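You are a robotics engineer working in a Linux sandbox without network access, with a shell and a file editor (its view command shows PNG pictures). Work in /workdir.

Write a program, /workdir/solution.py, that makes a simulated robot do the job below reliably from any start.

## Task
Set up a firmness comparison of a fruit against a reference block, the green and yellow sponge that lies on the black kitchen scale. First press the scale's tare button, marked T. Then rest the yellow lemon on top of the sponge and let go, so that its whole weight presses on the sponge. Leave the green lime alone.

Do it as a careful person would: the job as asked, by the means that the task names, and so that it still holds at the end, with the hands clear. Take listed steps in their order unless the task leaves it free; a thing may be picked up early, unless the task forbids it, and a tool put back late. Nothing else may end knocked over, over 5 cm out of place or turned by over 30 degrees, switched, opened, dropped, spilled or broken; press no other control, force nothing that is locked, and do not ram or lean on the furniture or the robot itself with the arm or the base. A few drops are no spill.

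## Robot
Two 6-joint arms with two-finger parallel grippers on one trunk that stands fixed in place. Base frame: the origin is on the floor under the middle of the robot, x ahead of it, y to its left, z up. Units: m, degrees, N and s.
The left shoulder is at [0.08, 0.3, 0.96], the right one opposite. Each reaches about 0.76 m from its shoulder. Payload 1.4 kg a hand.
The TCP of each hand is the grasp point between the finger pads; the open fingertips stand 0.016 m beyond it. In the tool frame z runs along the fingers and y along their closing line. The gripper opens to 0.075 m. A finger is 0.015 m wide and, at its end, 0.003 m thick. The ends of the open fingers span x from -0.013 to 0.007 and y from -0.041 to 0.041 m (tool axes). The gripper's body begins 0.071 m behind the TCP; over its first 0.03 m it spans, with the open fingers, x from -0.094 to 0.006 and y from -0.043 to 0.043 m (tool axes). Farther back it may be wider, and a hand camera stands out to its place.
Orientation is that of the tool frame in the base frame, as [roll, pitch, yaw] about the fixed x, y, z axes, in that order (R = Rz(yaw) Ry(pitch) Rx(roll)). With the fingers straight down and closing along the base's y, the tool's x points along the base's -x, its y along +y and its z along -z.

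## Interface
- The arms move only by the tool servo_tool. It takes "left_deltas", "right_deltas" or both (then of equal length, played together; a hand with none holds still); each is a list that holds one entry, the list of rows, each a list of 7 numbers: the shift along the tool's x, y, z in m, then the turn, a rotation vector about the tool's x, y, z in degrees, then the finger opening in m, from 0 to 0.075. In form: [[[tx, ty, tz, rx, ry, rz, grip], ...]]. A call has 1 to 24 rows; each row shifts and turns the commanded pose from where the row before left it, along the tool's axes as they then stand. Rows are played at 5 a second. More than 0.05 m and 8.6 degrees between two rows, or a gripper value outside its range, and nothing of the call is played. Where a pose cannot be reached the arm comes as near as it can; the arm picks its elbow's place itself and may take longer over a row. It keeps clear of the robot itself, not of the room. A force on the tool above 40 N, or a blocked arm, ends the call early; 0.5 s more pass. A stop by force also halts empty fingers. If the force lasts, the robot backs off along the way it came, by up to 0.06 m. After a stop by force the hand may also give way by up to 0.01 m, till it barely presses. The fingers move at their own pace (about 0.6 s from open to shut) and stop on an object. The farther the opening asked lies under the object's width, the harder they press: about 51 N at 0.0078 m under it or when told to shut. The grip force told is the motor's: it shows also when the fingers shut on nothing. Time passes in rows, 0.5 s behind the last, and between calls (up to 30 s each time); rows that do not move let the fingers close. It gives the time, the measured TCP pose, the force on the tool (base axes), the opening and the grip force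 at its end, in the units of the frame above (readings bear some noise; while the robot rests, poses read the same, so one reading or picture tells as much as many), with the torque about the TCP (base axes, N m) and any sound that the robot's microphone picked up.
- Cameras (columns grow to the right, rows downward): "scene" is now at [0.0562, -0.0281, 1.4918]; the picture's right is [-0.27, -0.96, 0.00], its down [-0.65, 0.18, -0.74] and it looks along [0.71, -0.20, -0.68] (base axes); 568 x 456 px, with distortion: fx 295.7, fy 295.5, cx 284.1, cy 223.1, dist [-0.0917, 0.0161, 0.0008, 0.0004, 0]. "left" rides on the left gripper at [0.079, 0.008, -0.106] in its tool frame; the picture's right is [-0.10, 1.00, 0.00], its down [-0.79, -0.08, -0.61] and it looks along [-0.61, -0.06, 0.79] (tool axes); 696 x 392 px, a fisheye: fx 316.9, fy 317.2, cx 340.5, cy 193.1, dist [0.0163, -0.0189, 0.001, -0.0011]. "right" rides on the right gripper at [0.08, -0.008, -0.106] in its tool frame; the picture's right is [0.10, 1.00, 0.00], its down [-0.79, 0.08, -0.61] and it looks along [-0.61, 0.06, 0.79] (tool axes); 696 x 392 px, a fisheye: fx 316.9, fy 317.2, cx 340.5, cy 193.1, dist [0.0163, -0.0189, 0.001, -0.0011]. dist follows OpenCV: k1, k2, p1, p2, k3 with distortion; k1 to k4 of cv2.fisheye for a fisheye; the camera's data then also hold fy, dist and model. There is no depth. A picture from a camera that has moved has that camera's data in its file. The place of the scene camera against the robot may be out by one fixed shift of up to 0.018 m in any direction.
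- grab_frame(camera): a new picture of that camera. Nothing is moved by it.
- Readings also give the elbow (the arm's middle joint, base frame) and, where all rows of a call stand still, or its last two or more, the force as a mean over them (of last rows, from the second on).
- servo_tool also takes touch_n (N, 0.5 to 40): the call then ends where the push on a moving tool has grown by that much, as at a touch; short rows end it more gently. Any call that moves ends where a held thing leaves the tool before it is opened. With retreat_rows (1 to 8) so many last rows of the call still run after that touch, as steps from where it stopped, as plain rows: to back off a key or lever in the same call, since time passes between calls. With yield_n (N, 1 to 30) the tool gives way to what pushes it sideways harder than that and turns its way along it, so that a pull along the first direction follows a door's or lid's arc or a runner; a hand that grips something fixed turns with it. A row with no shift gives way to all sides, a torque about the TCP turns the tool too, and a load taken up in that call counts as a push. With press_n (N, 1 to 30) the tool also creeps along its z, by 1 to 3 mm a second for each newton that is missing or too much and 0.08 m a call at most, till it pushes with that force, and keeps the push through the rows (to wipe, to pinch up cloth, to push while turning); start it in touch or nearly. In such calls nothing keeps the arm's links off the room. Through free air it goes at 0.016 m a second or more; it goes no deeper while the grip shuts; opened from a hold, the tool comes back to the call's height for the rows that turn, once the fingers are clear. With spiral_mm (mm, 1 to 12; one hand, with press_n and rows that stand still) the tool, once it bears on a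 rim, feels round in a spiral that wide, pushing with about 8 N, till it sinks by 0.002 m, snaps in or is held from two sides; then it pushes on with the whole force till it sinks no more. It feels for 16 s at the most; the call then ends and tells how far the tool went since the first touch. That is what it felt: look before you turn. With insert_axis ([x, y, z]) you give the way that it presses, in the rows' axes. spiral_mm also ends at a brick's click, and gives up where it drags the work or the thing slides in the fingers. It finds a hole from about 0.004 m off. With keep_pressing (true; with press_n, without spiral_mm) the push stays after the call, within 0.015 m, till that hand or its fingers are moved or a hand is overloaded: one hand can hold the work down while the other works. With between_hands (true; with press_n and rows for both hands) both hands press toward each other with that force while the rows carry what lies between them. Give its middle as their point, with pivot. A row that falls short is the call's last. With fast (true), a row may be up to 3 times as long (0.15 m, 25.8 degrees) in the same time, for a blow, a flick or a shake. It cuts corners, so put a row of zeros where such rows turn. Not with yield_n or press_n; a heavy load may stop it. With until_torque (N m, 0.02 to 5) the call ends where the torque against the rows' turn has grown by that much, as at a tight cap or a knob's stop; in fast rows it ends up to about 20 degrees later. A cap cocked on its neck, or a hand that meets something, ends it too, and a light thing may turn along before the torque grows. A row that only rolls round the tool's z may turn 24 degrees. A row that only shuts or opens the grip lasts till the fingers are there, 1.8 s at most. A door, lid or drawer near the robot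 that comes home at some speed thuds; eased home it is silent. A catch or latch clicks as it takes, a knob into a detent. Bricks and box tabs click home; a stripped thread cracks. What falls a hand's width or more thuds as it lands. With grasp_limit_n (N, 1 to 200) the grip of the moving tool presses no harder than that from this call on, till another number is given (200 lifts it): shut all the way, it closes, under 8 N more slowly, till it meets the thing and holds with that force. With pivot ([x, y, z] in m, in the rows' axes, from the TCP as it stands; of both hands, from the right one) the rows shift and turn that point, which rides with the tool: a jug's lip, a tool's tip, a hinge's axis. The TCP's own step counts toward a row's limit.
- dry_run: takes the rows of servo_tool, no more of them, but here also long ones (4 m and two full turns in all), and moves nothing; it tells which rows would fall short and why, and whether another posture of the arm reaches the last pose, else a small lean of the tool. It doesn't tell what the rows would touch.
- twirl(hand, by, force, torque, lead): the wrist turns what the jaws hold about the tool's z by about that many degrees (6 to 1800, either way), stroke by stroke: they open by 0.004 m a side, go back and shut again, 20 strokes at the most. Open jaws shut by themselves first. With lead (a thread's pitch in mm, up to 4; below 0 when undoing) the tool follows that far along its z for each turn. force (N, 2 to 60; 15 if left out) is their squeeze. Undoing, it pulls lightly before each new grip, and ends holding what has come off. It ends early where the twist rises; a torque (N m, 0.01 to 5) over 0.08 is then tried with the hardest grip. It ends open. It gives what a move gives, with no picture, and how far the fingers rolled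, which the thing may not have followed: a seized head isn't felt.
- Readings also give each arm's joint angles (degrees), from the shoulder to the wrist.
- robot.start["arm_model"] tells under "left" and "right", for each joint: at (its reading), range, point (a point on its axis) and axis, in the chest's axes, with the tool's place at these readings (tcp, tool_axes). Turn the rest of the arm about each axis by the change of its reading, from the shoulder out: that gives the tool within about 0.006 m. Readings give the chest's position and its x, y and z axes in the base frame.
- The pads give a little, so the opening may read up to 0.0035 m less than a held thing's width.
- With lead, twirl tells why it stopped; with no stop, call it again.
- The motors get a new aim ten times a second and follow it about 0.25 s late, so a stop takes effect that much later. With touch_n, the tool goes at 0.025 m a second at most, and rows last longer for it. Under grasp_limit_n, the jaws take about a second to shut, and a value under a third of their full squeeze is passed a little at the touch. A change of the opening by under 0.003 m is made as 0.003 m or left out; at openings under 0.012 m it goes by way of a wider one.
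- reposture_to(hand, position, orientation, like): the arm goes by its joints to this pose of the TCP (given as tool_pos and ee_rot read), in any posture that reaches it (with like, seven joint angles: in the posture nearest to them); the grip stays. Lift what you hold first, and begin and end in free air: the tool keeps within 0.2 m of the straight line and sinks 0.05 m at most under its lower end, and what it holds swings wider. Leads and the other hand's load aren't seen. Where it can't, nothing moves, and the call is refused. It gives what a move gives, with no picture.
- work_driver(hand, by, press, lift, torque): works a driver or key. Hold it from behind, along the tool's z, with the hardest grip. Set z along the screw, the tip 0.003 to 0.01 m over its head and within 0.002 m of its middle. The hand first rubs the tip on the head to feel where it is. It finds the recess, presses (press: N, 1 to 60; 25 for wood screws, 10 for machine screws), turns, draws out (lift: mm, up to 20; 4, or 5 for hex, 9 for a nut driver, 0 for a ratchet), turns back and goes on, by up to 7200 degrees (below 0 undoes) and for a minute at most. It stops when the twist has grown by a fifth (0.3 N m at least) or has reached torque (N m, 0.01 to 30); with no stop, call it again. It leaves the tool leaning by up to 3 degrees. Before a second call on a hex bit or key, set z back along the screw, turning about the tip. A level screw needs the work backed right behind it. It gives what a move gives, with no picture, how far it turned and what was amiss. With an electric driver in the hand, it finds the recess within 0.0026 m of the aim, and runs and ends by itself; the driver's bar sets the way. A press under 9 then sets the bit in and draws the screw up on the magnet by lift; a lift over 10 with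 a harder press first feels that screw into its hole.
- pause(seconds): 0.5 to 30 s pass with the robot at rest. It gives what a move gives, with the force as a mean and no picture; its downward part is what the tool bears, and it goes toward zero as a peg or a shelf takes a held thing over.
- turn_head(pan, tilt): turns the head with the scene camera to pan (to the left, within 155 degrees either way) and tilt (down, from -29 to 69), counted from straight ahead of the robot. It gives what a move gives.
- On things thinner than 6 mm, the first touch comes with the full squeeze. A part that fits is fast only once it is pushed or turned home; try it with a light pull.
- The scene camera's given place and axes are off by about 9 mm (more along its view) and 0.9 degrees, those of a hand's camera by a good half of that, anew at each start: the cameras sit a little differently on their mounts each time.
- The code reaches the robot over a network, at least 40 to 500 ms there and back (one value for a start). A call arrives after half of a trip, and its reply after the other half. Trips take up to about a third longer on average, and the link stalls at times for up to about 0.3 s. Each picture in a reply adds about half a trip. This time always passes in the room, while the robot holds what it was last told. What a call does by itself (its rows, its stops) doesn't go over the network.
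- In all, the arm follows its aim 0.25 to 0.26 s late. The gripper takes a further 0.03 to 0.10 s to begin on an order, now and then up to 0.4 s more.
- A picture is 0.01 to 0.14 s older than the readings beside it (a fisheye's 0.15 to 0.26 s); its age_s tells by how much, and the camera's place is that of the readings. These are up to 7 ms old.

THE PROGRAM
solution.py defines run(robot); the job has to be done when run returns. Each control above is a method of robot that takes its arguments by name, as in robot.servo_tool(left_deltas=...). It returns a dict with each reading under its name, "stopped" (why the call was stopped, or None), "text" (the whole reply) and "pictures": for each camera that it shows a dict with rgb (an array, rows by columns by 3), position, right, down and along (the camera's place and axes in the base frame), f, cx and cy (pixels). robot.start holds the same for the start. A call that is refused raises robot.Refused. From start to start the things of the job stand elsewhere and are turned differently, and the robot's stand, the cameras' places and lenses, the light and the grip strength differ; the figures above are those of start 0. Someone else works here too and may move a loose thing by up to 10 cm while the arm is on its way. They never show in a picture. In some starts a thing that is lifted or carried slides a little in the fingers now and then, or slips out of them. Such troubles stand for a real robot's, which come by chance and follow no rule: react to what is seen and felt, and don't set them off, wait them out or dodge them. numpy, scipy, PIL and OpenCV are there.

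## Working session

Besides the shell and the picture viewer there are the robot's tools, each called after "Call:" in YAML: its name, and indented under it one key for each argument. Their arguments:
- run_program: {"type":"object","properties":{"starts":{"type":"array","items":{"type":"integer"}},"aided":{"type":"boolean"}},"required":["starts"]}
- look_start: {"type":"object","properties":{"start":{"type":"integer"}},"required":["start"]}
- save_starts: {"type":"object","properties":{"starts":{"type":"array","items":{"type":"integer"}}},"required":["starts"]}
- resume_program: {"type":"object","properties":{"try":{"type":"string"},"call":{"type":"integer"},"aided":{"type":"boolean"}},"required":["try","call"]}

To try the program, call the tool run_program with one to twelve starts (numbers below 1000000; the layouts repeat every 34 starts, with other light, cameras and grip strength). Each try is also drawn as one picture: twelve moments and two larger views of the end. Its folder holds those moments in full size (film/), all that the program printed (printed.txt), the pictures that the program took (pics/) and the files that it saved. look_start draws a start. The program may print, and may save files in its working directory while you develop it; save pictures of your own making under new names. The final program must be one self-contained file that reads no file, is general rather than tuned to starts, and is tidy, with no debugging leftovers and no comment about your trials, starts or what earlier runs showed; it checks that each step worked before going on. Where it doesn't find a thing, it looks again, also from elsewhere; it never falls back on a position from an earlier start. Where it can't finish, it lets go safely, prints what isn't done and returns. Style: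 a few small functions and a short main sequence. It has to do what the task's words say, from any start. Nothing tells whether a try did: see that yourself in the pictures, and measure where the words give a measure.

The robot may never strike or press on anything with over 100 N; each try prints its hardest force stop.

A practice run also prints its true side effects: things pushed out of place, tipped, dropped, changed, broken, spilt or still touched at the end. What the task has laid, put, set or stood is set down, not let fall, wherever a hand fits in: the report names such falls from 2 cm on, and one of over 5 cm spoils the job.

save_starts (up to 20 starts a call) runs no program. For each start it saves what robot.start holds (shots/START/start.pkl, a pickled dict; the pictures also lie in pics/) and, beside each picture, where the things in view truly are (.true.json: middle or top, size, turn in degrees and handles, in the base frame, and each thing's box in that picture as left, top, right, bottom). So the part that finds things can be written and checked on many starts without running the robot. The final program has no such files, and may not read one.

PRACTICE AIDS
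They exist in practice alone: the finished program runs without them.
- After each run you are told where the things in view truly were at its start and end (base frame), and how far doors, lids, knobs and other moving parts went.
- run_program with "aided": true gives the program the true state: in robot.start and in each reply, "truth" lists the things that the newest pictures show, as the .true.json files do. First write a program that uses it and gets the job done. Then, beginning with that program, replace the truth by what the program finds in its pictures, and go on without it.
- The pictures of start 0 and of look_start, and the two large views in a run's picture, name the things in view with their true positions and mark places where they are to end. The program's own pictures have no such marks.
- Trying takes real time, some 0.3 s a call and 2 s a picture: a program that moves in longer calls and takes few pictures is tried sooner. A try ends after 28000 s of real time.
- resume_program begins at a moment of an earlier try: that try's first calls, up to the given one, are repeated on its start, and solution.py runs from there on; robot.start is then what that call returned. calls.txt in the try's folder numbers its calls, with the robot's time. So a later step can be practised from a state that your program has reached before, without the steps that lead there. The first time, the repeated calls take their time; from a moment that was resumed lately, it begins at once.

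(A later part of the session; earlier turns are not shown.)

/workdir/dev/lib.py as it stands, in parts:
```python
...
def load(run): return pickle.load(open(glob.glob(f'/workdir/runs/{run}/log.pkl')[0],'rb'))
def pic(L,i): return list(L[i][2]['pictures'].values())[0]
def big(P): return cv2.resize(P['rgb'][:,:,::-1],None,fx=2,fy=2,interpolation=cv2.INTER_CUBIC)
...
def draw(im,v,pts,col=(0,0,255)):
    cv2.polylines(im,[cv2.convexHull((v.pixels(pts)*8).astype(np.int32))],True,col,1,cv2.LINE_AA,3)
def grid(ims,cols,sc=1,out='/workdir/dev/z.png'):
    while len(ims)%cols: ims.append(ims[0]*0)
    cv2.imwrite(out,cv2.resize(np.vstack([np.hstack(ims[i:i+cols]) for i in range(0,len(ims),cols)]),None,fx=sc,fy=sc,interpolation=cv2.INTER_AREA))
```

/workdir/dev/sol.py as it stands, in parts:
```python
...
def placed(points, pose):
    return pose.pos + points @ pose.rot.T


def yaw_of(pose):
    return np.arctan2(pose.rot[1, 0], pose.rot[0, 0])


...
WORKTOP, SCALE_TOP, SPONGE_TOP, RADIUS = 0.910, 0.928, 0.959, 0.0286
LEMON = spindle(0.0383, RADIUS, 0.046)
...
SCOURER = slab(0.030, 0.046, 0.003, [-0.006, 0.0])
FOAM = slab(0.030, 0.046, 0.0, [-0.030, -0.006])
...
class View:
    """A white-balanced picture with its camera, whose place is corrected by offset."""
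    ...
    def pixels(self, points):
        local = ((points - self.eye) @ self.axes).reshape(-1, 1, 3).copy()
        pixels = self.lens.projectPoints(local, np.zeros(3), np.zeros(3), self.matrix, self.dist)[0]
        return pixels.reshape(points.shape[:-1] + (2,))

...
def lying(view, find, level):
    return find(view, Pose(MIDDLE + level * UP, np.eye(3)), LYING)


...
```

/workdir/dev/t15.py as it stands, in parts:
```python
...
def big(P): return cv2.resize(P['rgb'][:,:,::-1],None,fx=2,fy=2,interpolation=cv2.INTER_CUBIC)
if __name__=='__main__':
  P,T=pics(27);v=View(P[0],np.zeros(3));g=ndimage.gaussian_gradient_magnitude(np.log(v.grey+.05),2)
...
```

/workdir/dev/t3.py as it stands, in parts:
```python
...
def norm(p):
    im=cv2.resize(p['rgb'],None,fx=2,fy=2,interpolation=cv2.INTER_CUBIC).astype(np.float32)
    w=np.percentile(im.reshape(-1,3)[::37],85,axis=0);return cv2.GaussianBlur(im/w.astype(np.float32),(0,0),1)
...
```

```bash
cd /workdir && cat dev/log_wrap.py dev/lib.py dev/exp4.py dev/t35.py dev/t36.py dev/t34.py; ls runs | tail -50
```

```text
# ---- development only ----
_run = run
def run(robot):
    import pickle, traceback
    log = [('start', {}, robot.start)]
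    out = open('trace.txt', 'w')
    def say(*a): print(len(log) - 1, *a, file=out)
    mm = lambda v: (np.asarray(v) * 1000).round(1)
    class Tap:
        start = robot.start
        Refused = robot.Refused
        def __getattr__(self, name):
            def call(**k):
                r = getattr(robot, name)(**k)
                log.append((name, k, r))
                if r.get('stopped'): print('   [stopped]', len(log) - 1, r.get('t'), r['stopped']); say('STOPPED', r['stopped'])
                if name == 'reposture_to': say('   reposture', r['t'], mm(np.array(r[k['hand'] + '_tool_pos']) - k['position']))
                extra = [l for l in r['text'].split('\n') if not l.startswith(('t:', 'left', 'right', 'chest', 'head', 'taken', 'stopped'))]
                if extra: say('   [text]', r.get('t'), extra)
                return r
            return call
    np.set_printoptions(precision=4, suppress=True, linewidth=200)
    G = globals()
    def hl(R): return round(np.degrees(np.arctan2(-R[0, 1], R[1, 1]))), round(np.degrees(np.arcsin(-R[2, 0])))
    def show(x):
        if isinstance(x, Pose): return f"{mm(x.pos)} {Rotation.from_matrix(x.rot).as_euler('xyz', degrees=True).round(0)}"
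        if isinstance(x, Arm): return x.name
        if isinstance(x, tuple): return ' '.join(map(show, x))
        if isinstance(x, np.ndarray): return str(hl(x) if x.shape == (3, 3) else mm(x))
        return str(x)
    scores = []
    def wrap(name):
        f = G[name]
        def g(*a, **k):
            scores.clear(); r = f(*a, **k); say(name, show(r), '%.2f' % max(scores) if scores else ''); return r
        g.__name__ = name; G[name] = g
    _fit = G['fit']
    def fit2(*a):
        r = _fit(*a); scores.append(r[0]); return r
    G['fit'] = fit2
    for n in 'find_scale find_sponge find_lemon shows_zero plan_press plan_move lens_shift in_hand'.split():
        if n in G: wrap(n)
    _play = Arm.play
    def play(self, rows, **k):
        try: _play(self, rows, **k)
        finally:
            r = log[-1][2]
            say('  ', self.name, 't', r['t'], 'pos', mm(self.pose.pos), 'lag', mm(self.pose.pos - self.aim.pos), 'F', r[self.name + '_contact_force'], 'w', self.width, r[self.name + '_gripper_force'])
    Arm.play = play
    try:
        _run(Tap())
    except Exception:
        traceback.print_exc(file=out); raise
    finally:
        out.close(); pickle.dump(log, open('log.pkl', 'wb'))
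import sys;sys.path.insert(0,'/workdir/dev')
import sol
from sol import *
import pickle,glob
np.set_printoptions(precision=3,suppress=True,linewidth=200)
def load(run): return pickle.load(open(glob.glob(f'/workdir/runs/{run}/log.pkl')[0],'rb'))
def pic(L,i): return list(L[i][2]['pictures'].values())[0]
def big(P): return cv2.resize(P['rgb'][:,:,::-1],None,fx=2,fy=2,interpolation=cv2.INTER_CUBIC)
def edges(v,im):
    im[v.yellow^ndimage.binary_erosion(v.yellow,iterations=2)]=(255,0,0);im[v.green^ndimage.binary_erosion(v.green,iterations=2)]=(255,0,255);return im
def draw(im,v,pts,col=(0,0,255)):
    cv2.polylines(im,[cv2.convexHull((v.pixels(pts)*8).astype(np.int32))],True,col,1,cv2.LINE_AA,3)
def grid(ims,cols,sc=1,out='/workdir/dev/z.png'):
    while len(ims)%cols: ims.append(ims[0]*0)
    cv2.imwrite(out,cv2.resize(np.vstack([np.hstack(ims[i:i+cols]) for i in range(0,len(ims),cols)]),None,fx=sc,fy=sc,interpolation=cv2.INTER_AREA))


SPOT = np.zeros(3)
def lower_onto_sponge(arm, held, sponge, rot, height):
    slant = rot[:, 2] / rot[2, 2]
    carry(arm, Pose(sponge.pos + CLEARANCE * slant, rot), height)
    for gap in 0.015, 0.004:
        view = arm.look()
        held, sponge = in_hand(arm, track(view, find_lemon, in_room(arm, held))), track(view, find_sponge, sponge)
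        arm.bring(held.pos, placed(RADIUS * UP, sponge) + gap * slant + SPOT)


def run(robot):
    arms = [Arm(robot, "left", 1), Arm(robot, "right", -1)]
    for arm in arms:
        arm.aim, arm.parked = pose_at(arm.side, PARKED), True
    ims = []
    offset = None
    spots = [(0, 0), (0, 10), (0, -10), (8, 0), (0, 14), (0, -14), (-6, 0), (6, 8)]
    for i in range(len(spots) + 1):
        r = robot.grab_frame(camera="scene")
        T = {t['name']: t for t in r['truth']}
        P = r['pictures']['scene']; v = View(P, np.zeros(3))
        s = lying(v, find_scale, SCALE_TOP)
        offset = (np.array(T['sponge']['centre']) - lying(v, find_sponge, SPONGE_TOP).pos) * [1, 1, 0] if offset is None else offset
        c = (v.pixels(placed(np.array([[.07, 0, 0]]), s))[0] / 2).astype(int)
        im = cv2.resize(P['rgb'][c[1] - 50:c[1] + 40, c[0] - 45:c[0] + 45, ::-1], (210, 210), interpolation=cv2.INTER_CUBIC)
        d = ((np.array(T['lemon']['centre']) - T['sponge']['centre']) * 1000).round()
        ims.append(cv2.putText(im, str(d[:2]), (3, 15), 0, .55, (0, 0, 255), 2))
        print(i, d, T['sponge']['centre'])
        cv2.imwrite('wait.png', np.hstack(ims))
        if i < len(spots):
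            SPOT[:2] = np.array(spots[i]) / 1000
            try:
                move_lemon(survey(robot, arms, offset), arms)
            except Trouble as t:
                print(t)
            clear_hands(arms)
            robot.turn_head(pan=0, tilt=50)
# sponge and lemon in the last head pictures of each run
from lib import *
scores=[]
_fit=sol.fit
def f(*a):
    r=_fit(*a);scores.append(r[0]);return r
sol.fit=f
ims=[]
for d in sorted({d for p in sys.argv[1:] for d in glob.glob('/workdir/runs/'+p)}):
    run=d.split('/')[-1];L=load(run)
    for i,(n,k,r) in enumerate(L):
        if k.get('camera')!='scene': continue
        T={t['name']:t for t in r.get('truth',[])}
        if 'lemon' in T and T['lemon']['centre'][2]>.97: break
    else: continue
    P=pic(L,i);v=View(P,np.zeros(3));im=big(P)
    scores.clear();s=lying(v,find_sponge,SPONGE_TOP);s1=max(scores+[0])
    scores.clear();le=lying(v,find_lemon,SPONGE_TOP+RADIUS);s2=max(scores+[0])
    t=np.array(T['lemon']['centre'])-T['sponge']['centre']
    print(run,i,'%.2f %.2f'%(s1,s2),(t*1000)[:2].round(),s and le and ((le.pos-s.pos-t)*1000)[:2].round(),s and round(np.degrees(yaw_of(s))))
    c=v.pixels(np.array([T['sponge']['centre']]))[0].astype(int);sl=np.s_[c[1]-75:c[1]+45,c[0]-60:c[0]+60]
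    e=im.copy();e[v.yellow^ndimage.binary_erosion(v.yellow)]=(255,0,0);e[v.vivid^ndimage.binary_erosion(v.vivid)]=(0,0,255);e[v.green^ndimage.binary_erosion(v.green)]=(255,0,255)
    if s: draw(im,v,placed(SCOURER,s));draw(im,v,placed(FOAM,s))
    if le: draw(im,v,placed(LEMON,le),(255,0,0))
    im=np.vstack([cv2.resize(a[sl],(280,280),interpolation=cv2.INTER_CUBIC) for a in (e,im)])
    ims.append(cv2.putText(im,run+' '+str(i),(5,20),0,0.6,(0,0,255),2))
grid(ims,7,.9)
# the display in the last head picture of each run
from lib import *
ims=[]
for d in sorted({d for p in sys.argv[1:] for d in glob.glob('/workdir/runs/'+p)}):
    run=d.split('/')[-1];L=load(run)
    i=[i for i,(n,k,r) in enumerate(L) if k.get('camera')=='scene'][-1]
    P=pic(L,i);v=View(P,np.zeros(3));im=big(P)
    s=lying(v,find_scale,SCALE_TOP)
    c=v.pixels(placed(np.array([[.07,0,0]]),s))[0].astype(int);sl=np.s_[c[1]-100:c[1]+80,c[0]-90:c[0]+90]
    ims.append(cv2.putText(cv2.resize(im[sl],(360,360),interpolation=cv2.INTER_CUBIC),run+' '+str(i),(5,20),0,0.6,(0,0,255),2))
grid(ims,5,1)
# lemon fits on all logged pictures, against the truth
from cache import *
from multiprocessing import Pool
scores=[]
_fit=sol.fit
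def f(*a):
    r=_fit(*a);scores.append(r[0]);return r
sol.fit=f
def job(run):
    out=[run]
    L=load(run);J=[i for i in items(run) if i[2]=='find_lemon'];ls={};seen=set();prev=None
    for l in open(f'/workdir/runs/{run}/trace.txt'):
        m=re.match(r'(\d+) lens_shift \[(.*)\]',l)
        if m: ls[L[int(m[1])][1]['camera']]=np.array(m[2].split(),float)/1000
    for r,i,fn,p,sc in J:
        if i in seen: continue
        seen.add(i)
        while L[i][0]!='grab_frame': i-=1
        cam=L[i][1]['camera']
        T={t['name']:t for t in L[i][2].get('truth',[])}
        if 'lemon' not in T: out.append(f'  {i} {cam} no truth');continue
        c=np.array(T['lemon']['centre']);d=np.array(T['lemon']['corners'])-c;k=np.linalg.norm(d,axis=1).argmax();ty=np.arctan2(d[k,1],d[k,0])
        if cam=='scene':
            v=View(pic(L,i),np.zeros(3));scores.clear();s=lying(v,find_lemon,c[2])
        else:
            if cam not in ls: continue
            rot=Rotation.from_euler('xyz',L[i-1][2][cam+'_ee_rot'],degrees=True).as_matrix()
            v=View(pic(L,i),rot@ls[cam]);scores.clear();s=find_lemon(v,Pose(p.pos if p else c,np.eye(3)),NEARBY)
        if s is None: out.append(f'  {i} {cam} NONE %.2f'%max(scores+[0]));continue
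        out.append(f'  {i} {cam[0]} %.2f %s yaw %d'%(max(scores),((s.pos-c)*1000).round().astype(int),(np.degrees(yaw_of(s)-ty)+90)%180-90))
    return ' |'.join(out)
runs=sorted({d.split('/')[-1] for p in sys.argv[1:] for d in glob.glob('/workdir/runs/'+p)})
with Pool(2) as P:
    for o in P.imap(job,runs): print(re.sub(' +',' ',o))
004_start7
004_start9
005_start17
005_start33
006_start33
006_start9
007_start9
008_start9
009_start33
010_start9
011_start0
011_start17
011_start2
011_start22
011_start24
011_start25
011_start26
011_start27
011_start3
011_start32
011_start5
011_start7
012_start0
012_start22
012_start26
012_start3
012_start32
012_start5
012_start7
012_start9
013_start1
013_start10
013_start11
013_start12
013_start13
013_start14
013_start15
013_start16
013_start18
013_start4
013_start6
013_start8
014_start1
015_start9
016_start10
017_start14
018_start13
019_start10
020_start14
021_start13
```

```bash
cd /workdir && sed -n 268,400p dev/sol.py; cat dev/cache.py; nproc
```

```text
class Arm:
    """One arm: aim is the pose it was last told, pose the one it reads."""

    def __init__(self, robot, name, side):
        self.robot, self.name, self.side = robot, name, side
        self.grip, self.lens_shift, self.parked = OPEN, None, False
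        self.note(robot.start)
        self.aim = self.pose

    def note(self, reply):
        rot = Rotation.from_euler("xyz", reply[self.name + "_ee_rot"], degrees=True).as_matrix()
        self.pose, self.width = Pose(np.array(reply[self.name + "_tool_pos"]), rot), reply[self.name + "_width"]
        self.joints, self.heard = list(reply[self.name + "_joint angles"]), str(reply.get("heard"))

    def play(self, rows, **options):
        for first in range(0, len(rows), 24):
            reply = self.robot.servo_tool(**{self.name + "_deltas": [rows[first:first + 24]]}, **options)
            self.note(reply)
            if reply["stopped"]:
                self.aim = self.pose
                raise Trouble(f"the {self.name} arm stopped short: {reply['stopped']}")

    def follow(self, poses, step):
        if min(joints_for(self.side, *pose)[1] for pose in poses) < -0.001:
            raise Trouble(f"the {self.name} arm cannot reach far enough")
        rows = []
        for pos, rot in poses:
            shift, spin = pos - self.aim.pos, Rotation.from_matrix(self.aim.rot.T @ rot).as_rotvec()
            count = int(max(np.linalg.norm(shift), np.linalg.norm(spin) / 3) / step) + 1
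            for done in np.arange(count) / count:
                axes = self.aim.rot @ Rotation.from_rotvec(spin * done).as_matrix()
                rows.append([*(shift @ axes / count).tolist(), *(np.degrees(spin) / count).tolist(), self.grip])
            self.aim = Pose(pos, rot)
        self.parked = False
        self.play(rows)

    def within_reach(self, pos, rot):
        """The pose, drawn level toward the shoulder by as much as the arm lacks to reach it."""
        inward = (SHOULDER * [1, self.side, 1] - pos) * [1, 1, 0]
        places = pos + np.linspace(0, 0.06, 31)[:, None] * inward / np.linalg.norm(inward)
        return Pose(places[np.argmax(joints_for(self.side, places, rot)[1] > 0.003)], rot)

    def shift(self, by, step=0.01):
        self.follow([Pose(self.aim.pos + by, self.aim.rot)], step)

    def bring(self, point, goal):
        """Bring a point of the tool frame to the goal, making up for what the soft joints trail."""
        for _ in range(3):
            error = goal - placed(point, self.pose)
            if np.linalg.norm(error) > 0.002:
                self.shift(error)

    def swing(self, *goals):
        poses, joints = [], np.clip(joints_for(self.side, *self.aim)[0], LOWEST, HIGHEST)
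        for goal in np.clip(goals, LOWEST, HIGHEST):
            count = int(np.abs(goal - joints).max() / 0.07) + 2
            poses += [pose_at(self.side, between) for between in np.linspace(joints, goal, count)[1:]]
            joints = goal
        self.follow(poses, 0.045)

    def set_grip(self, *openings, **options):
        self.grip = openings[-1]
        self.play([[0.0] * 6 + [float(opening)] for opening in openings], **options)

    def touch_down(self):
        """Sink until what the hand holds bears lightly on something."""
        for _ in range(5):
            before, down = self.pose.pos[2], (-UP @ self.aim.rot).tolist()
            self.note(self.robot.servo_tool(**{self.name + "_deltas": [[[0.0] * 7] * 10]}, press_n=2, insert_axis=down))
            self.aim = Pose(self.pose.pos, self.aim.rot)
            if before - self.pose.pos[2] < 0.02:
                return

    def enter(self, pose):
        """From the parked posture to the pose, coming down on it from high above the worktop."""
        joints = joints_for(self.side, *pose)[0]
        first = self.look() if self.lens_shift is None else None
        self.swing(np.r_[joints[0], PARKED[1:]], joints + RAISE)
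        if first:
            self.lens_shift = lens_shift([first, self.look()], self.pose)
        self.swing(joints)

    def park(self):
        """Rise clear of the worktop and swing aside, out of the head camera's view."""
        if self.parked:
            return
        joints = joints_for(self.side, *self.aim)[0]
        if self.aim.pos[2] < WORKTOP and self.aim.pos[0] < 0.36:
            self.follow([Pose(self.aim.pos * [1, 1, 0] + [-0.02, 0, 1.04], self.aim.rot @ turn("Y", np.radians(-10)))], 0.03)
            self.swing(PARKED)
        else:
            self.swing(joints + RAISE * (self.aim.pos[2] < 1.2), np.r_[joints[0], PARKED[1:]], PARKED)
        angles = Rotation.from_matrix(self.aim.rot).as_euler("xyz", degrees=True).tolist()
        self.note(self.robot.reposture_to(hand=self.name, position=self.aim.pos.tolist(), orientation=angles, like=self.joints))
        self.parked = True

    def look(self):
        picture = self.robot.grab_frame(camera=self.name)["pictures"][self.name]
        return View(picture, np.zeros(3) if self.lens_shift is None else self.pose.rot @ self.lens_shift)


def lens_shift(views, tool):
    """How far a hand camera sits off its told place (tool axes), judged by where it shows the open fingertips."""
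    view, grey, seen = views[-1], np.max([view.grey for view in views], axis=0), []
    for column, row in view.pixels(placed(OPEN_TIPS, tool)).astype(int):
        window = grey[row - 70:row + 90, column - 80:column + 80]
        labels = ndimage.label(window < (np.percentile(window[-30:], 10) + np.median(window[:30])) / 2)[0]
        rows, columns = np.nonzero(labels == np.bincount(labels[-1], labels[-1] > 0).argmax())
        seen.append([column - 80 + columns[rows <= rows.min() + 5].mean(), row - 70 + rows.min()])
    rays, eye = view.rays(seen) @ tool.rot, (view.eye - tool.pos) @ tool.rot
    solution = least_squares(lambda shift: np.cross(OPEN_TIPS - eye - shift, rays).ravel(), np.zeros(3))
    return solution.x if np.abs(solution.fun).max() < 0.002 and np.linalg.norm(solution.x) < 0.02 else np.zeros(3)


# The worktop and the choice of hand poses

HEADINGS, LEANS = np.radians(np.arange(-110, 111, 5)), np.radians(np.arange(-10, 63, 4))
CELL, CORNER = 0.01, np.array([0.25, -0.65, WORKTOP])
STAND_OFF, LIFT = 0.09, 0.075
BALLS = np.array([  # round hand and forearm: x, y, z in the tool frame, radius, share of the way on to the shoulder
    [-0.003, 0.039, 0.008, 0.005, 0], [-0.003, -0.039, 0.008, 0.005, 0], [-0.012, 0.040, -0.025, 0.016, 0],
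    [-0.012, -0.040, -0.025, 0.016, 0], [-0.040, 0.035, -0.075, 0.045, 0], [-0.040, -0.035, -0.075, 0.045, 0],
    [-0.044, 0.0, -0.120, 0.060, 0], [-0.044, 0.0, -0.190, 0.060, 0], [0.040, 0.0, -0.130, 0.020, 0],
    [0.088, 0.0, -0.118, 0.020, 0], [*WRIST, 0.045, 0.18], [*WRIST, 0.040, 0.34]])


def over(points, pose, body, rim=0.0):
    """Whether points lie over a thing's footprint, grown by rim."""
    local = ((points - pose.pos) @ pose.rot)[..., :2]
    return ((local > body.min(axis=0)[:2] - rim) & (local < body.max(axis=0)[:2] + rim)).all(axis=-1)


# index of (run, log index, finder, guess, result) from the traces
from lib import *
import re
def items(pattern):
    out=[]
    for d in sorted(glob.glob('/workdir/runs/'+pattern)):
        try: tr=open(d+'/trace.txt').read().split('\n')
        except: continue
        for l in tr:
            m=re.match(r'(\d+) (find_\w+) (None|\[(.*?)\] \[(.*?)\]) (\S*)',l)
            if m:
                p=None if m[3]=='None' else Pose(np.array(m[4].split(),float)/1000,Rotation.from_euler('xyz',np.array(m[5].split(),float),degrees=True).as_matrix())
                out.append((d.split('/')[-1],int(m[1]),m[2],p,float(m[6] or 0)))
    return out
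2
```

```bash
cd /workdir/dev && python t36.py '012*' '013_start1*' && ls ../runs/013_start10 ../runs/013_start10/film; cat ../runs/013_start10/trace.txt | tail -60
```

```text
../runs/013_start10:
calls.txt
film
film.png
log.pkl
pics
printed.txt
solution.py
trace.txt

../runs/013_start10/film:
00_0s.png
01_11s.png
02_22s.png
03_36s.png
04_52s.png
05_58s.png
06_63s.png
07_78s.png
08_94s.png
09_106s.png
10_121s.png
11_125s.png
21 find_scale [498.6 110.5 931.9] [ 1. -2. -3.] 0.98
22    left t 40.1 pos [493.3  56.4 954. ] lag [ 2.7 -2.1 -2.5] F [6.1, -4.1, 2.3] w 0.0002 0.1
23    left t 41.4 pos [493.   56.3 953.5] lag [ 2.4 -2.2  1. ] F [5.8, -3.7, 2.6] w 0.0002 0.1
24    [text] 42.6 ['heard: click']
24    left t 42.6 pos [492.8  56.3 953.1] lag [ 2.2 -2.2  4.6] F [5.3, -4.1, 3.6] w 0.0002 0.0
25    left t 43.9 pos [492.9  56.4 951.9] lag [ 2.3 -2.1  7.4] F [5.6, -4.5, 6.1] w 0.0002 0.0
26    left t 46.1 pos [ 470.8   60.6 1008.9] lag [ 1.4  0.3 -6. ] F [-0.6, 1.8, -3.5] w 0.0002 0.1
27 find_scale [498.8 106.9 933. ] [ 0. -3. -3.] 0.98
27 shows_zero True 
29    left t 55.1 pos [ 243.9  481.8 1158.6] lag [ 1.4 -0.7 -1.6] F [-0.4, -2.7, -5.1] w 0.0002 0.0
30    reposture 55.9 [ 1.4 -0.4 -0.6]
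31    left t 57.2 pos [ 243.9  482.1 1159.7] lag [ 1.4 -0.4 -0.5] F [-0.8, -1.2, -2.6] w 0.0749 0.1
33 find_scale [486.8 122.2 927.7] [ 0.  0. -0.] 0.98
33 find_sponge [591.2 121.5 959.9] [ 0. -1. -0.] 0.84
33 find_lemon [ 388.5 -140.   987.9] [ -0.   0. -70.] 0.76
33 find_lemon [ 408.7 -147.5  956.1] [  0.   0. -81.] 0.98
33 find_lemon [ 420.2 -152.   939.1] [  0.  -0. -83.] 0.92
35 find_scale [498.8 106.9 927.7] [ 0.  0. -0.] 0.98
35 find_sponge [603.2 105.9 959.9] [ 0. -1. -0.] 0.84
35 find_lemon [ 400.4 -155.2  987.9] [ -0.   0. -70.] 0.76
35 find_lemon [ 420.6 -162.8  956.1] [  0.   0. -82.] 0.97
35 find_lemon [ 432.2 -167.2  939.1] [  0.  -0. -83.] 0.91
35 plan_move left (-75, 46) None (0, 46) 
37    left t 74.4 pos [ 382.6  -69.  1174.9] lag [-0.1  4.3 -0.9] F [-6.3, 5.5, -8.0] w 0.0749 0.0
38    left t 76.2 pos [ 414.9 -104.6 1006.7] lag [-0.6  0.1  5.1] F [-6.9, 7.9, -4.1] w 0.0749 0.1
39 find_lemon [ 428.  -167.   948.2] [  0.  -1. -85.] 0.90
40    left t 78.1 pos [ 418.4 -126.2  984.6] lag [0.1 2.7 3.3] F [-8.5, 7.9, -4.1] w 0.0749 0.0
41    left t 79.0 pos [ 419.1 -129.7  986.9] lag [1.4 1.9 3.8] F [-0.8, 2.7, -0.9] w 0.0749 0.0
42 find_lemon [ 428.4 -168.2  949.4] [  0.  -2. -84.] 0.89
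43    left t 80.7 pos [ 421.8 -149.2  965.3] lag [-0.6  3.5  2.4] F [-6.0, 6.3, -1.9] w 0.0749 0.1
44    left t 81.5 pos [ 425.8 -153.1  969.1] lag [1.4 1.3 4.7] F [-8.1, 8.1, -2.6] w 0.0749 0.1
45    left t 82.3 pos [ 424.8 -152.7  964.6] lag [ 2.4 -0.5  2.6] F [2.5, -1.4, 0.7] w 0.0749 0.1
46 find_lemon [ 428.3 -167.3  948.7] [ -0.  -2. 100.] 0.81
47    left t 84.0 pos [ 426.5 -162.9  948.1] lag [0.6 3.9 2. ] F [-3.5, 4.7, -0.6] w 0.0749 0.1
48    left t 84.9 pos [ 429.3 -169.   951.7] lag [1.7 2.1 4.9] F [-5.2, 5.9, -1.7] w 0.0749 0.0
49    left t 85.7 pos [ 428.9 -169.4  950.2] lag [ 2.3 -0.   6.4] F [3.1, -1.5, 2.4] w 0.0749 0.1
50 find_lemon [ 426.6 -169.1  947.3] [-0. -4. 87.] 0.68
50 in_hand [ 2.7 -2.2  1.4] [-161.   47.   27.] 
51    left t 88.6 pos [ 428.8 -169.3  949.8] lag [2.2 0.1 6. ] F [-1.6, 2.1, 0.3] w 0.0547 11.0
51 in_hand [ 2.4 -2.1  1.2] [-161.   47.   27.] 
54    left t 100.7 pos [ 553.   104.7 1039.7] lag [-3.6 -1.2 -4.5] F [-4.0, 1.2, -3.0] w 0.0547 10.9
55 find_lemon [ 550.5  104.5 1037.1] [ -0.  -6. 167.] 0.72
55 in_hand [ 3.6 -0.3  0.1] [-167.   50.   18.] 
55 find_sponge [597.3 112.4 970.7] [ 1. -3. -2.] 0.82
56    left t 102.9 pos [ 580.6  113.7 1015.9] lag [-5.8  0.5 -5.5] F [-11.4, 4.8, -5.7] w 0.0547 10.5
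57    left t 103.7 pos [ 585.1  111.7 1017.8] lag [-3.4  0.2 -4.6] F [-8.6, 3.5, -4.8] w 0.0547 10.7
58    left t 104.5 pos [ 584.5  111.2 1017.7] lag [-1.7 -0.6 -3.8] F [3.0, -1.2, 1.2] w 0.0547 11.1
59 find_lemon [ 581.7  111.2 1015.1] [ -0.  -6. 170.] 0.72
59 in_hand [ 3.8 -0.  -0.1] [-169.   50.   16.] 
59 find_sponge [597.6 112.5 968.1] [ 2. -4. -2.] 0.77
60    left t 106.1 pos [ 591.   111.4 1006.2] lag [-4.7 -0.9 -0.8] F [-2.8, 0.6, -1.1] w 0.0547 11.3
61    left t 107.0 pos [592.8 112.6 998.3] lag [-5.9  0.  -5.7] F [-3.3, 0.6, 0.2] w 0.0547 10.4
62    left t 107.8 pos [ 597.2  110.3 1005.8] lag [-2.8 -1.4 -3. ] F [-6.7, 3.2, -5.7] w 0.0547 11.0
64    left t 112.5 pos [599.8 109.8 990.7] lag [ 0.1  0.6 -3.8] F [2.2, -1.4, 0.9] w 0.0746 0.1
65    left t 115.1 pos [ 539.9  110.4 1050.4] lag [ 4.9  1.2 -6.6] F [-0.2, -0.2, -2.6] w 0.0746 0.0
67    left t 122.4 pos [ 245.   482.3 1157. ] lag [ 2.5 -0.2 -3.2] F [1.7, -1.1, -0.3] w 0.0746 0.1
68    reposture 123.2 [ 1.5 -0.1 -2.6]
70 find_scale [498.8 106.8 927.7] [ 0.  0. -0.] 0.88
70 find_sponge [603.1 106.3 959.9] [ 0.  0. -0.] 0.86
70 find_lemon [601.5  99.8 989. ] [ -0.  -0. -14.] 0.85
```

View /workdir/dev/z.png

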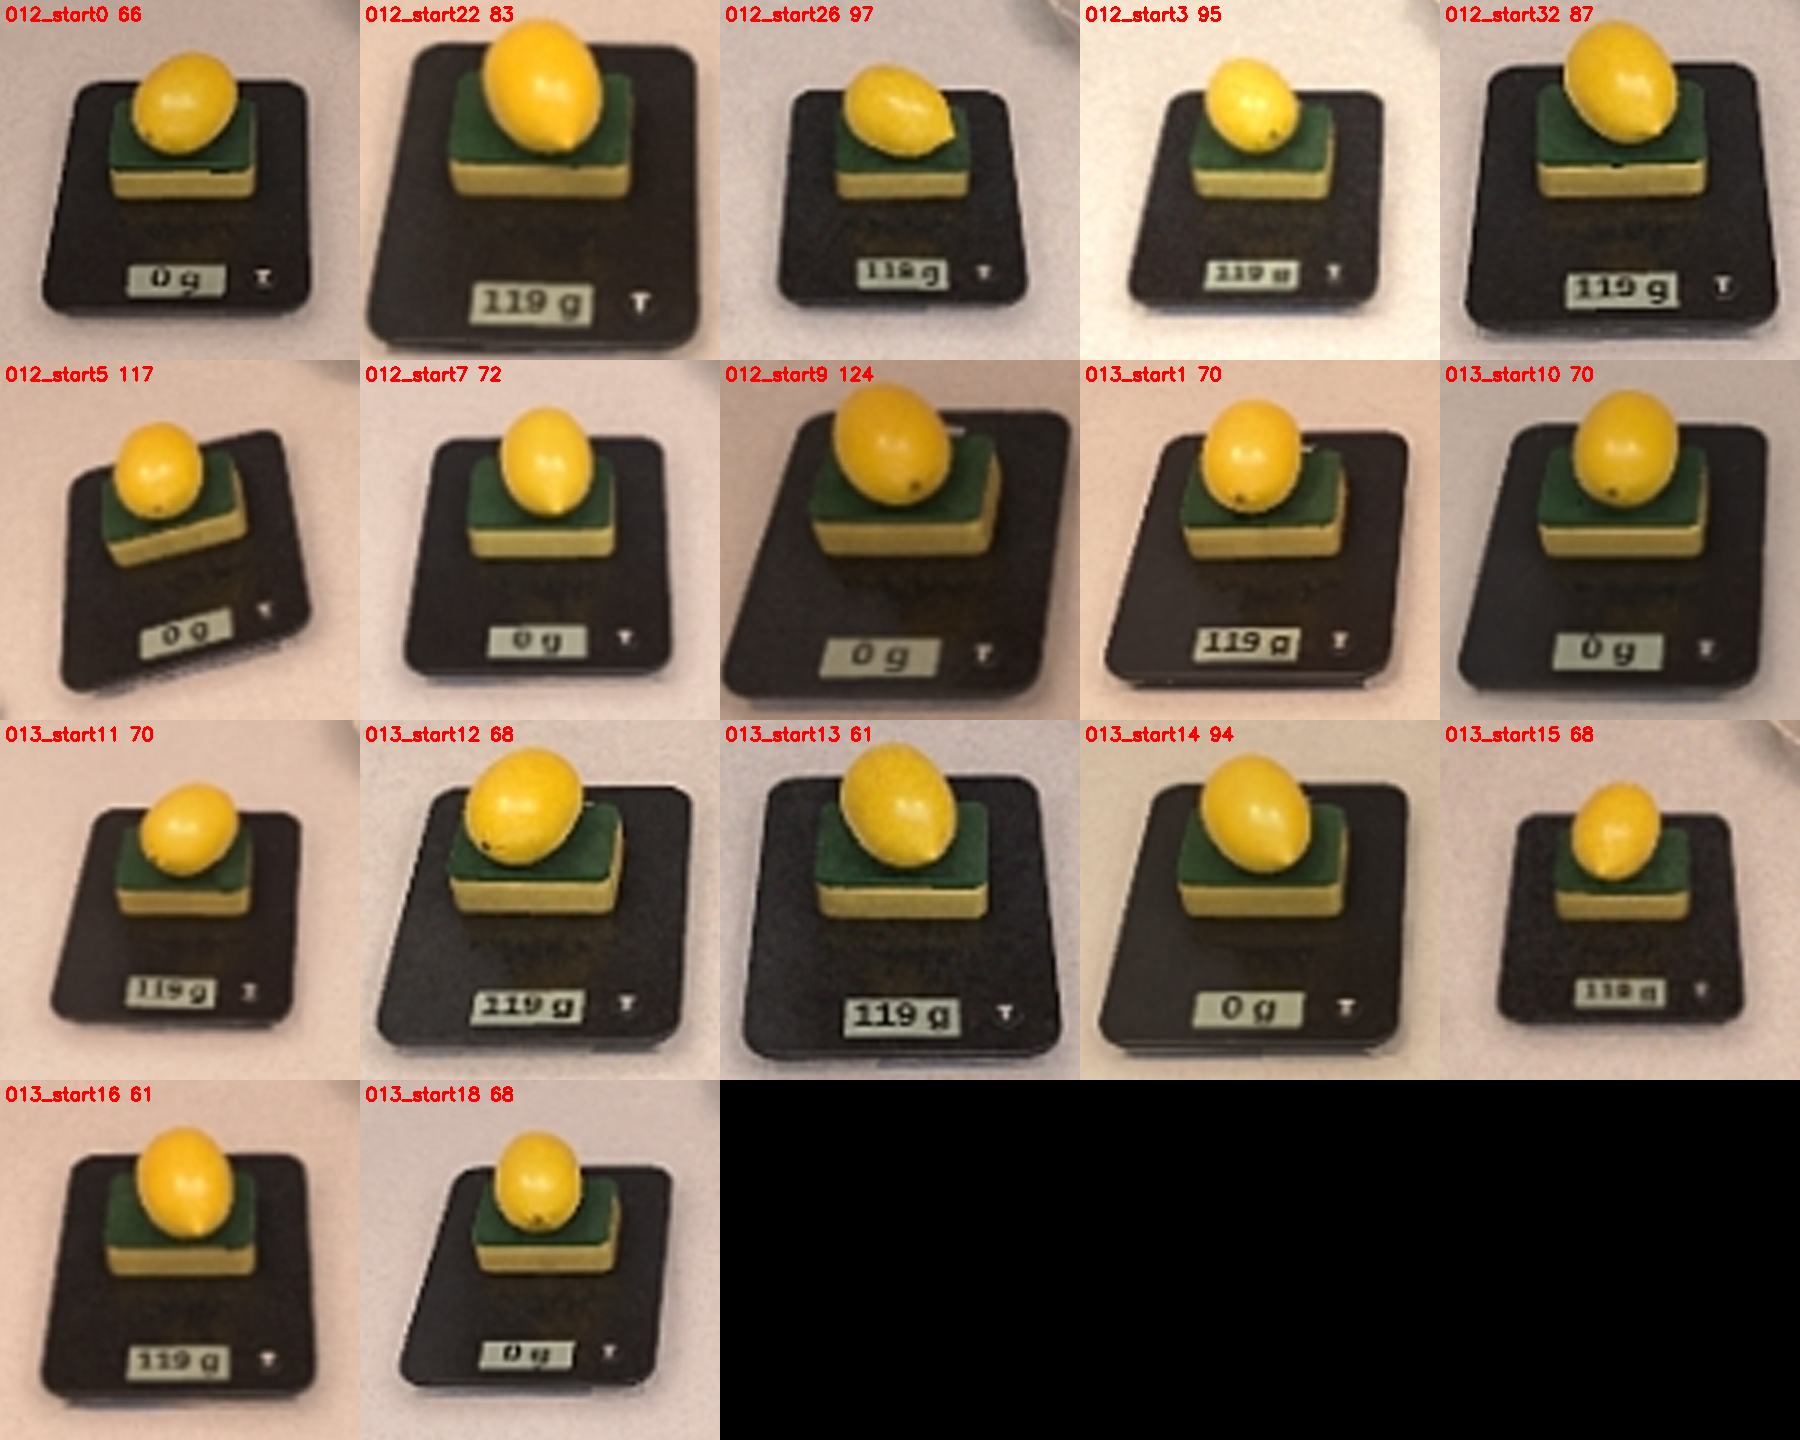

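```bash
cd /workdir/dev && cat > t37.py <<'EOF'
# all head pictures with the lemon on the sponge: fits against the truth
from lib import *
from multiprocessing import Pool
import os
scores=[]
_fit=sol.fit
def f(*a):
    r=_fit(*a);scores.append(r[0]);return r
sol.fit=f
def collect():
    out=[]
    for d in sorted(glob.glob('/workdir/runs/*/log.pkl')):
        run=d.split('/')[-2]
        if int(run[:3])<5: continue
        L=load(run);last=None
        for i,(n,k,r) in enumerate(L):
            if k.get('camera')!='scene': continue
            T={t['name']:t for t in r.get('truth',[])}
            if 'lemon' in T and 'sponge' in T and T['lemon']['centre'][2]>.97:
                P=pic(L,i);key=(tuple(np.round(T['lemon']['centre'],3)),tuple(np.round(P['along'],1)))
                if key!=last: out.append((run,i,P,T))
                last=key
    return out
def lemon_yaw(t):
    c=np.array(t['centre']);d=np.array(t['corners'])-c;k=np.linalg.norm(d,axis=1).argmax();return np.arctan2(d[k,1],d[k,0])
def job(it):
    run,i,P,T=it
    v=View(P,np.zeros(3));im=big(P)
    scores.clear();sc=lying(v,find_scale,SCALE_TOP);s0=max(scores+[0])
    scores.clear();s=lying(v,find_sponge,SPONGE_TOP);s1=max(scores+[0])
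    scores.clear();le=lying(v,find_lemon,SPONGE_TOP+RADIUS);s2=max(scores+[0])
    t=np.array(T['lemon']['centre'])-T['sponge']['centre']
    err=s and le and ((le.pos-s.pos-t)*1000)[:2].round()
    yaw=le and round((np.degrees(yaw_of(le)-lemon_yaw(T['lemon']))+90)%180-90)
    bad=err is None or np.abs(err).max()>5 or abs(yaw)>20 or sc is None
    txt=f'{run} {i} %.2f %.2f %.2f {(t*1000)[:2].round()} err {err} yaw {yaw}'%(s0,s1,s2)+(' BAD' if bad else '')
    c=v.pixels(np.array([T['sponge']['centre']]))[0].astype(int);sl=np.s_[c[1]-85:c[1]+45,c[0]-65:c[0]+65]
    e=im.copy();e[v.yellow^ndimage.binary_erosion(v.yellow)]=(255,0,0);e[v.vivid^ndimage.binary_erosion(v.vivid)]=(0,0,255);e[v.green^ndimage.binary_erosion(v.green)]=(255,0,255)
    if s: draw(im,v,placed(SCOURER,s));draw(im,v,placed(FOAM,s))
    if le: draw(im,v,placed(LEMON,le),(255,0,0))
    im=np.vstack([cv2.resize(a[sl],(280,280),interpolation=cv2.INTER_CUBIC) for a in (e,im)])
    return txt,bad,cv2.putText(im,run+' '+str(i),(5,20),0,0.6,(0,0,255),2)
if __name__=='__main__':
    if not os.path.exists('onsponge.pkl') or 'new' in sys.argv: pickle.dump(collect(),open('onsponge.pkl','wb'))
    I=pickle.load(open('onsponge.pkl','rb'));print(len(I));ims=[]
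    with Pool(2) as Pl:
        for txt,bad,im in Pl.imap(job,I):
            if bad or 'all' in sys.argv: print(txt)
            if bad: ims.append(im)
    if ims: grid(ims[:21],7,.9)
EOF
time python t37.py new all
```

```text
62
006_start33 63 0.86 0.94 0.88 [0. 3.] err [-3. -1.] yaw -10
006_start9 103 0.87 0.78 0.71 [3. 1.] err [-0. -0.] yaw -16
011_start17 62 0.86 0.78 0.74 [-4.  1.] err [-1. -1.] yaw -23 BAD
011_start2 64 0.85 0.92 0.59 [-5. -2.] err [-4.  1.] yaw -26 BAD
011_start2 66 0.82 0.90 0.57 [-5. -2.] err [-4.  2.] yaw -28 BAD
011_start2 68 0.87 0.81 0.78 [-5. -2.] err [-1.  1.] yaw -17
011_start24 63 0.86 0.00 0.70 [-1.  7.] err None yaw -16 BAD
011_start24 65 0.86 0.97 0.84 [-1.  7.] err [-3.  1.] yaw -19
011_start25 61 0.86 0.81 0.78 [-4. -1.] err [-2.  1.] yaw 0
011_start27 93 0.88 0.92 0.75 [-2.  7.] err [-2.  2.] yaw -29 BAD
012_start0 66 0.74 0.97 0.96 [-3. -4.] err [-3.  0.] yaw -5
012_start22 83 0.85 0.92 0.58 [-5. -1.] err [-4. -4.] yaw 19
012_start26 97 0.85 0.92 0.88 [-4.  5.] err [-3.  1.] yaw 4
012_start3 95 0.78 0.96 0.94 [2. 5.] err [-6. -2.] yaw 10 BAD
012_start32 87 0.86 0.79 0.81 [1. 0.] err [-2.  0.] yaw 13
012_start5 70 0.86 0.90 0.67 [-10.  -5.] err [-1.  0.] yaw -27 BAD
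012_start5 72 0.90 0.85 0.69 [-10.  -5.] err [ 2. -0.] yaw -25 BAD
012_start5 74 0.86 0.95 0.69 [-10.  -5.] err [-1. -1.] yaw -24 BAD
012_start5 113 0.87 0.92 0.63 [-5. -3.] err [-2.  0.] yaw -28 BAD
012_start5 115 0.91 0.86 0.65 [-5. -3.] err [-1.  2.] yaw -30 BAD
012_start5 117 0.87 0.94 0.66 [-5. -3.] err [-3. -1.] yaw -14
012_start7 63 0.86 0.91 0.81 [ 0. -4.] err [-3. -1.] yaw -2
012_start9 98 0.86 0.77 0.73 [-3.  0.] err [-1. -0.] yaw 25 BAD
013_start1 70 0.81 0.93 0.84 [-4.  1.] err [-2.  0.] yaw -14
013_start10 70 0.88 0.86 0.85 [ 1. -6.] err [-2. -0.] yaw -11
013_start11 70 0.84 0.95 0.86 [-2. -7.] err [-0. -1.] yaw -14
013_start12 68 0.82 0.85 0.78 [-5.  2.] err [1. 0.] yaw -19
013_start13 61 0.88 0.85 0.86 [0. 3.] err [-2. -1.] yaw 10
013_start14 94 0.84 0.86 0.60 [-5.  0.] err [-4. -1.] yaw 18
013_start15 68 0.88 0.82 0.79 [-2.  4.] err [-1.  1.] yaw -25 BAD
013_start16 61 0.86 0.92 0.59 [-6. -3.] err [-2. -4.] yaw 28 BAD
013_start18 68 0.87 0.89 0.85 [-4.  0.] err [0. 0.] yaw -13
013_start4 67 0.86 0.00 0.63 [-5.  7.] err None yaw -19 BAD
013_start4 69 0.89 0.41 0.63 [-5.  7.] err None yaw -31 BAD
013_start4 71 0.87 0.00 0.67 [-5.  7.] err None yaw -14 BAD
013_start6 66 0.84 0.96 0.69 [-7. -3.] err [-4.  1.] yaw -19
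013_start8 64 0.85 0.89 0.87 [ 3. -4.] err [-2. -0.] yaw -8
019_start10 1 0.87 0.87 0.85 [ 1. -6.] err [-2. -1.] yaw -12
019_start10 37 0.88 0.88 0.81 [-3.  1.] err [-2. -1.] yaw -6
019_start10 71 0.86 0.89 0.86 [-4. 10.] err [-1. -1.] yaw -7
019_start10 106 0.87 0.87 0.81 [ -4. -11.] err [-1. -2.] yaw -5
019_start10 139 0.88 0.87 0.85 [6. 5.] err [-1. -1.] yaw -8
019_start10 175 0.86 0.89 0.84 [-1. 14.] err [-2.  0.] yaw -7
019_start10 207 0.88 0.90 0.54 [ -3. -15.] err [-8. -6.] yaw 36 BAD
019_start10 239 0.87 0.97 0.67 [-8. -1.] err [-3.  0.] yaw -16
019_start10 275 0.87 0.89 0.85 [ 2. 10.] err [-1.  0.] yaw -5
020_start14 1 0.84 0.86 0.75 [-5.  0.] err [-1. -1.] yaw 20
020_start14 33 0.84 0.86 0.75 [-2.  1.] err [1. 1.] yaw -24 BAD
020_start14 63 0.84 0.88 0.72 [-2.  9.] err [-0.  1.] yaw 21 BAD
020_start14 96 0.84 0.87 0.74 [-1. -8.] err [-1. -2.] yaw -23 BAD
020_start14 130 0.86 0.86 0.75 [ 6. -1.] err [-0.  0.] yaw 19
020_start14 164 0.84 0.91 0.67 [-7.  7.] err [-3.  1.] yaw -21 BAD
020_start14 198 0.84 0.89 0.76 [ -6. -12.] err [-20.  -3.] yaw 76 BAD
021_start13 1 0.88 0.83 0.85 [0. 3.] err [-2. -0.] yaw 10
021_start13 39 0.89 0.93 0.70 [-11.   5.] err [-1.  2.] yaw -17
021_start13 75 0.89 0.92 0.68 [-10.  13.] err [-2.  1.] yaw 12
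021_start13 110 0.89 0.85 0.85 [-5. -9.] err [-1.  1.] yaw -7
021_start13 145 0.90 0.87 0.82 [-2.  5.] err [-2.  0.] yaw -4
021_start13 179 0.90 0.92 0.87 [-4. 14.] err [-3.  1.] yaw -4
021_start13 214 0.90 0.92 0.83 [ -6. -14.] err [-2. -3.] yaw -1
021_start13 247 0.89 0.93 0.70 [-14.   2.] err [-0.  1.] yaw -20
021_start13 283 0.91 0.86 0.91 [5. 4.] err [-2.  0.] yaw 3
real	1m15.421s
user	2m26.277s
sys	0m2.362s
```

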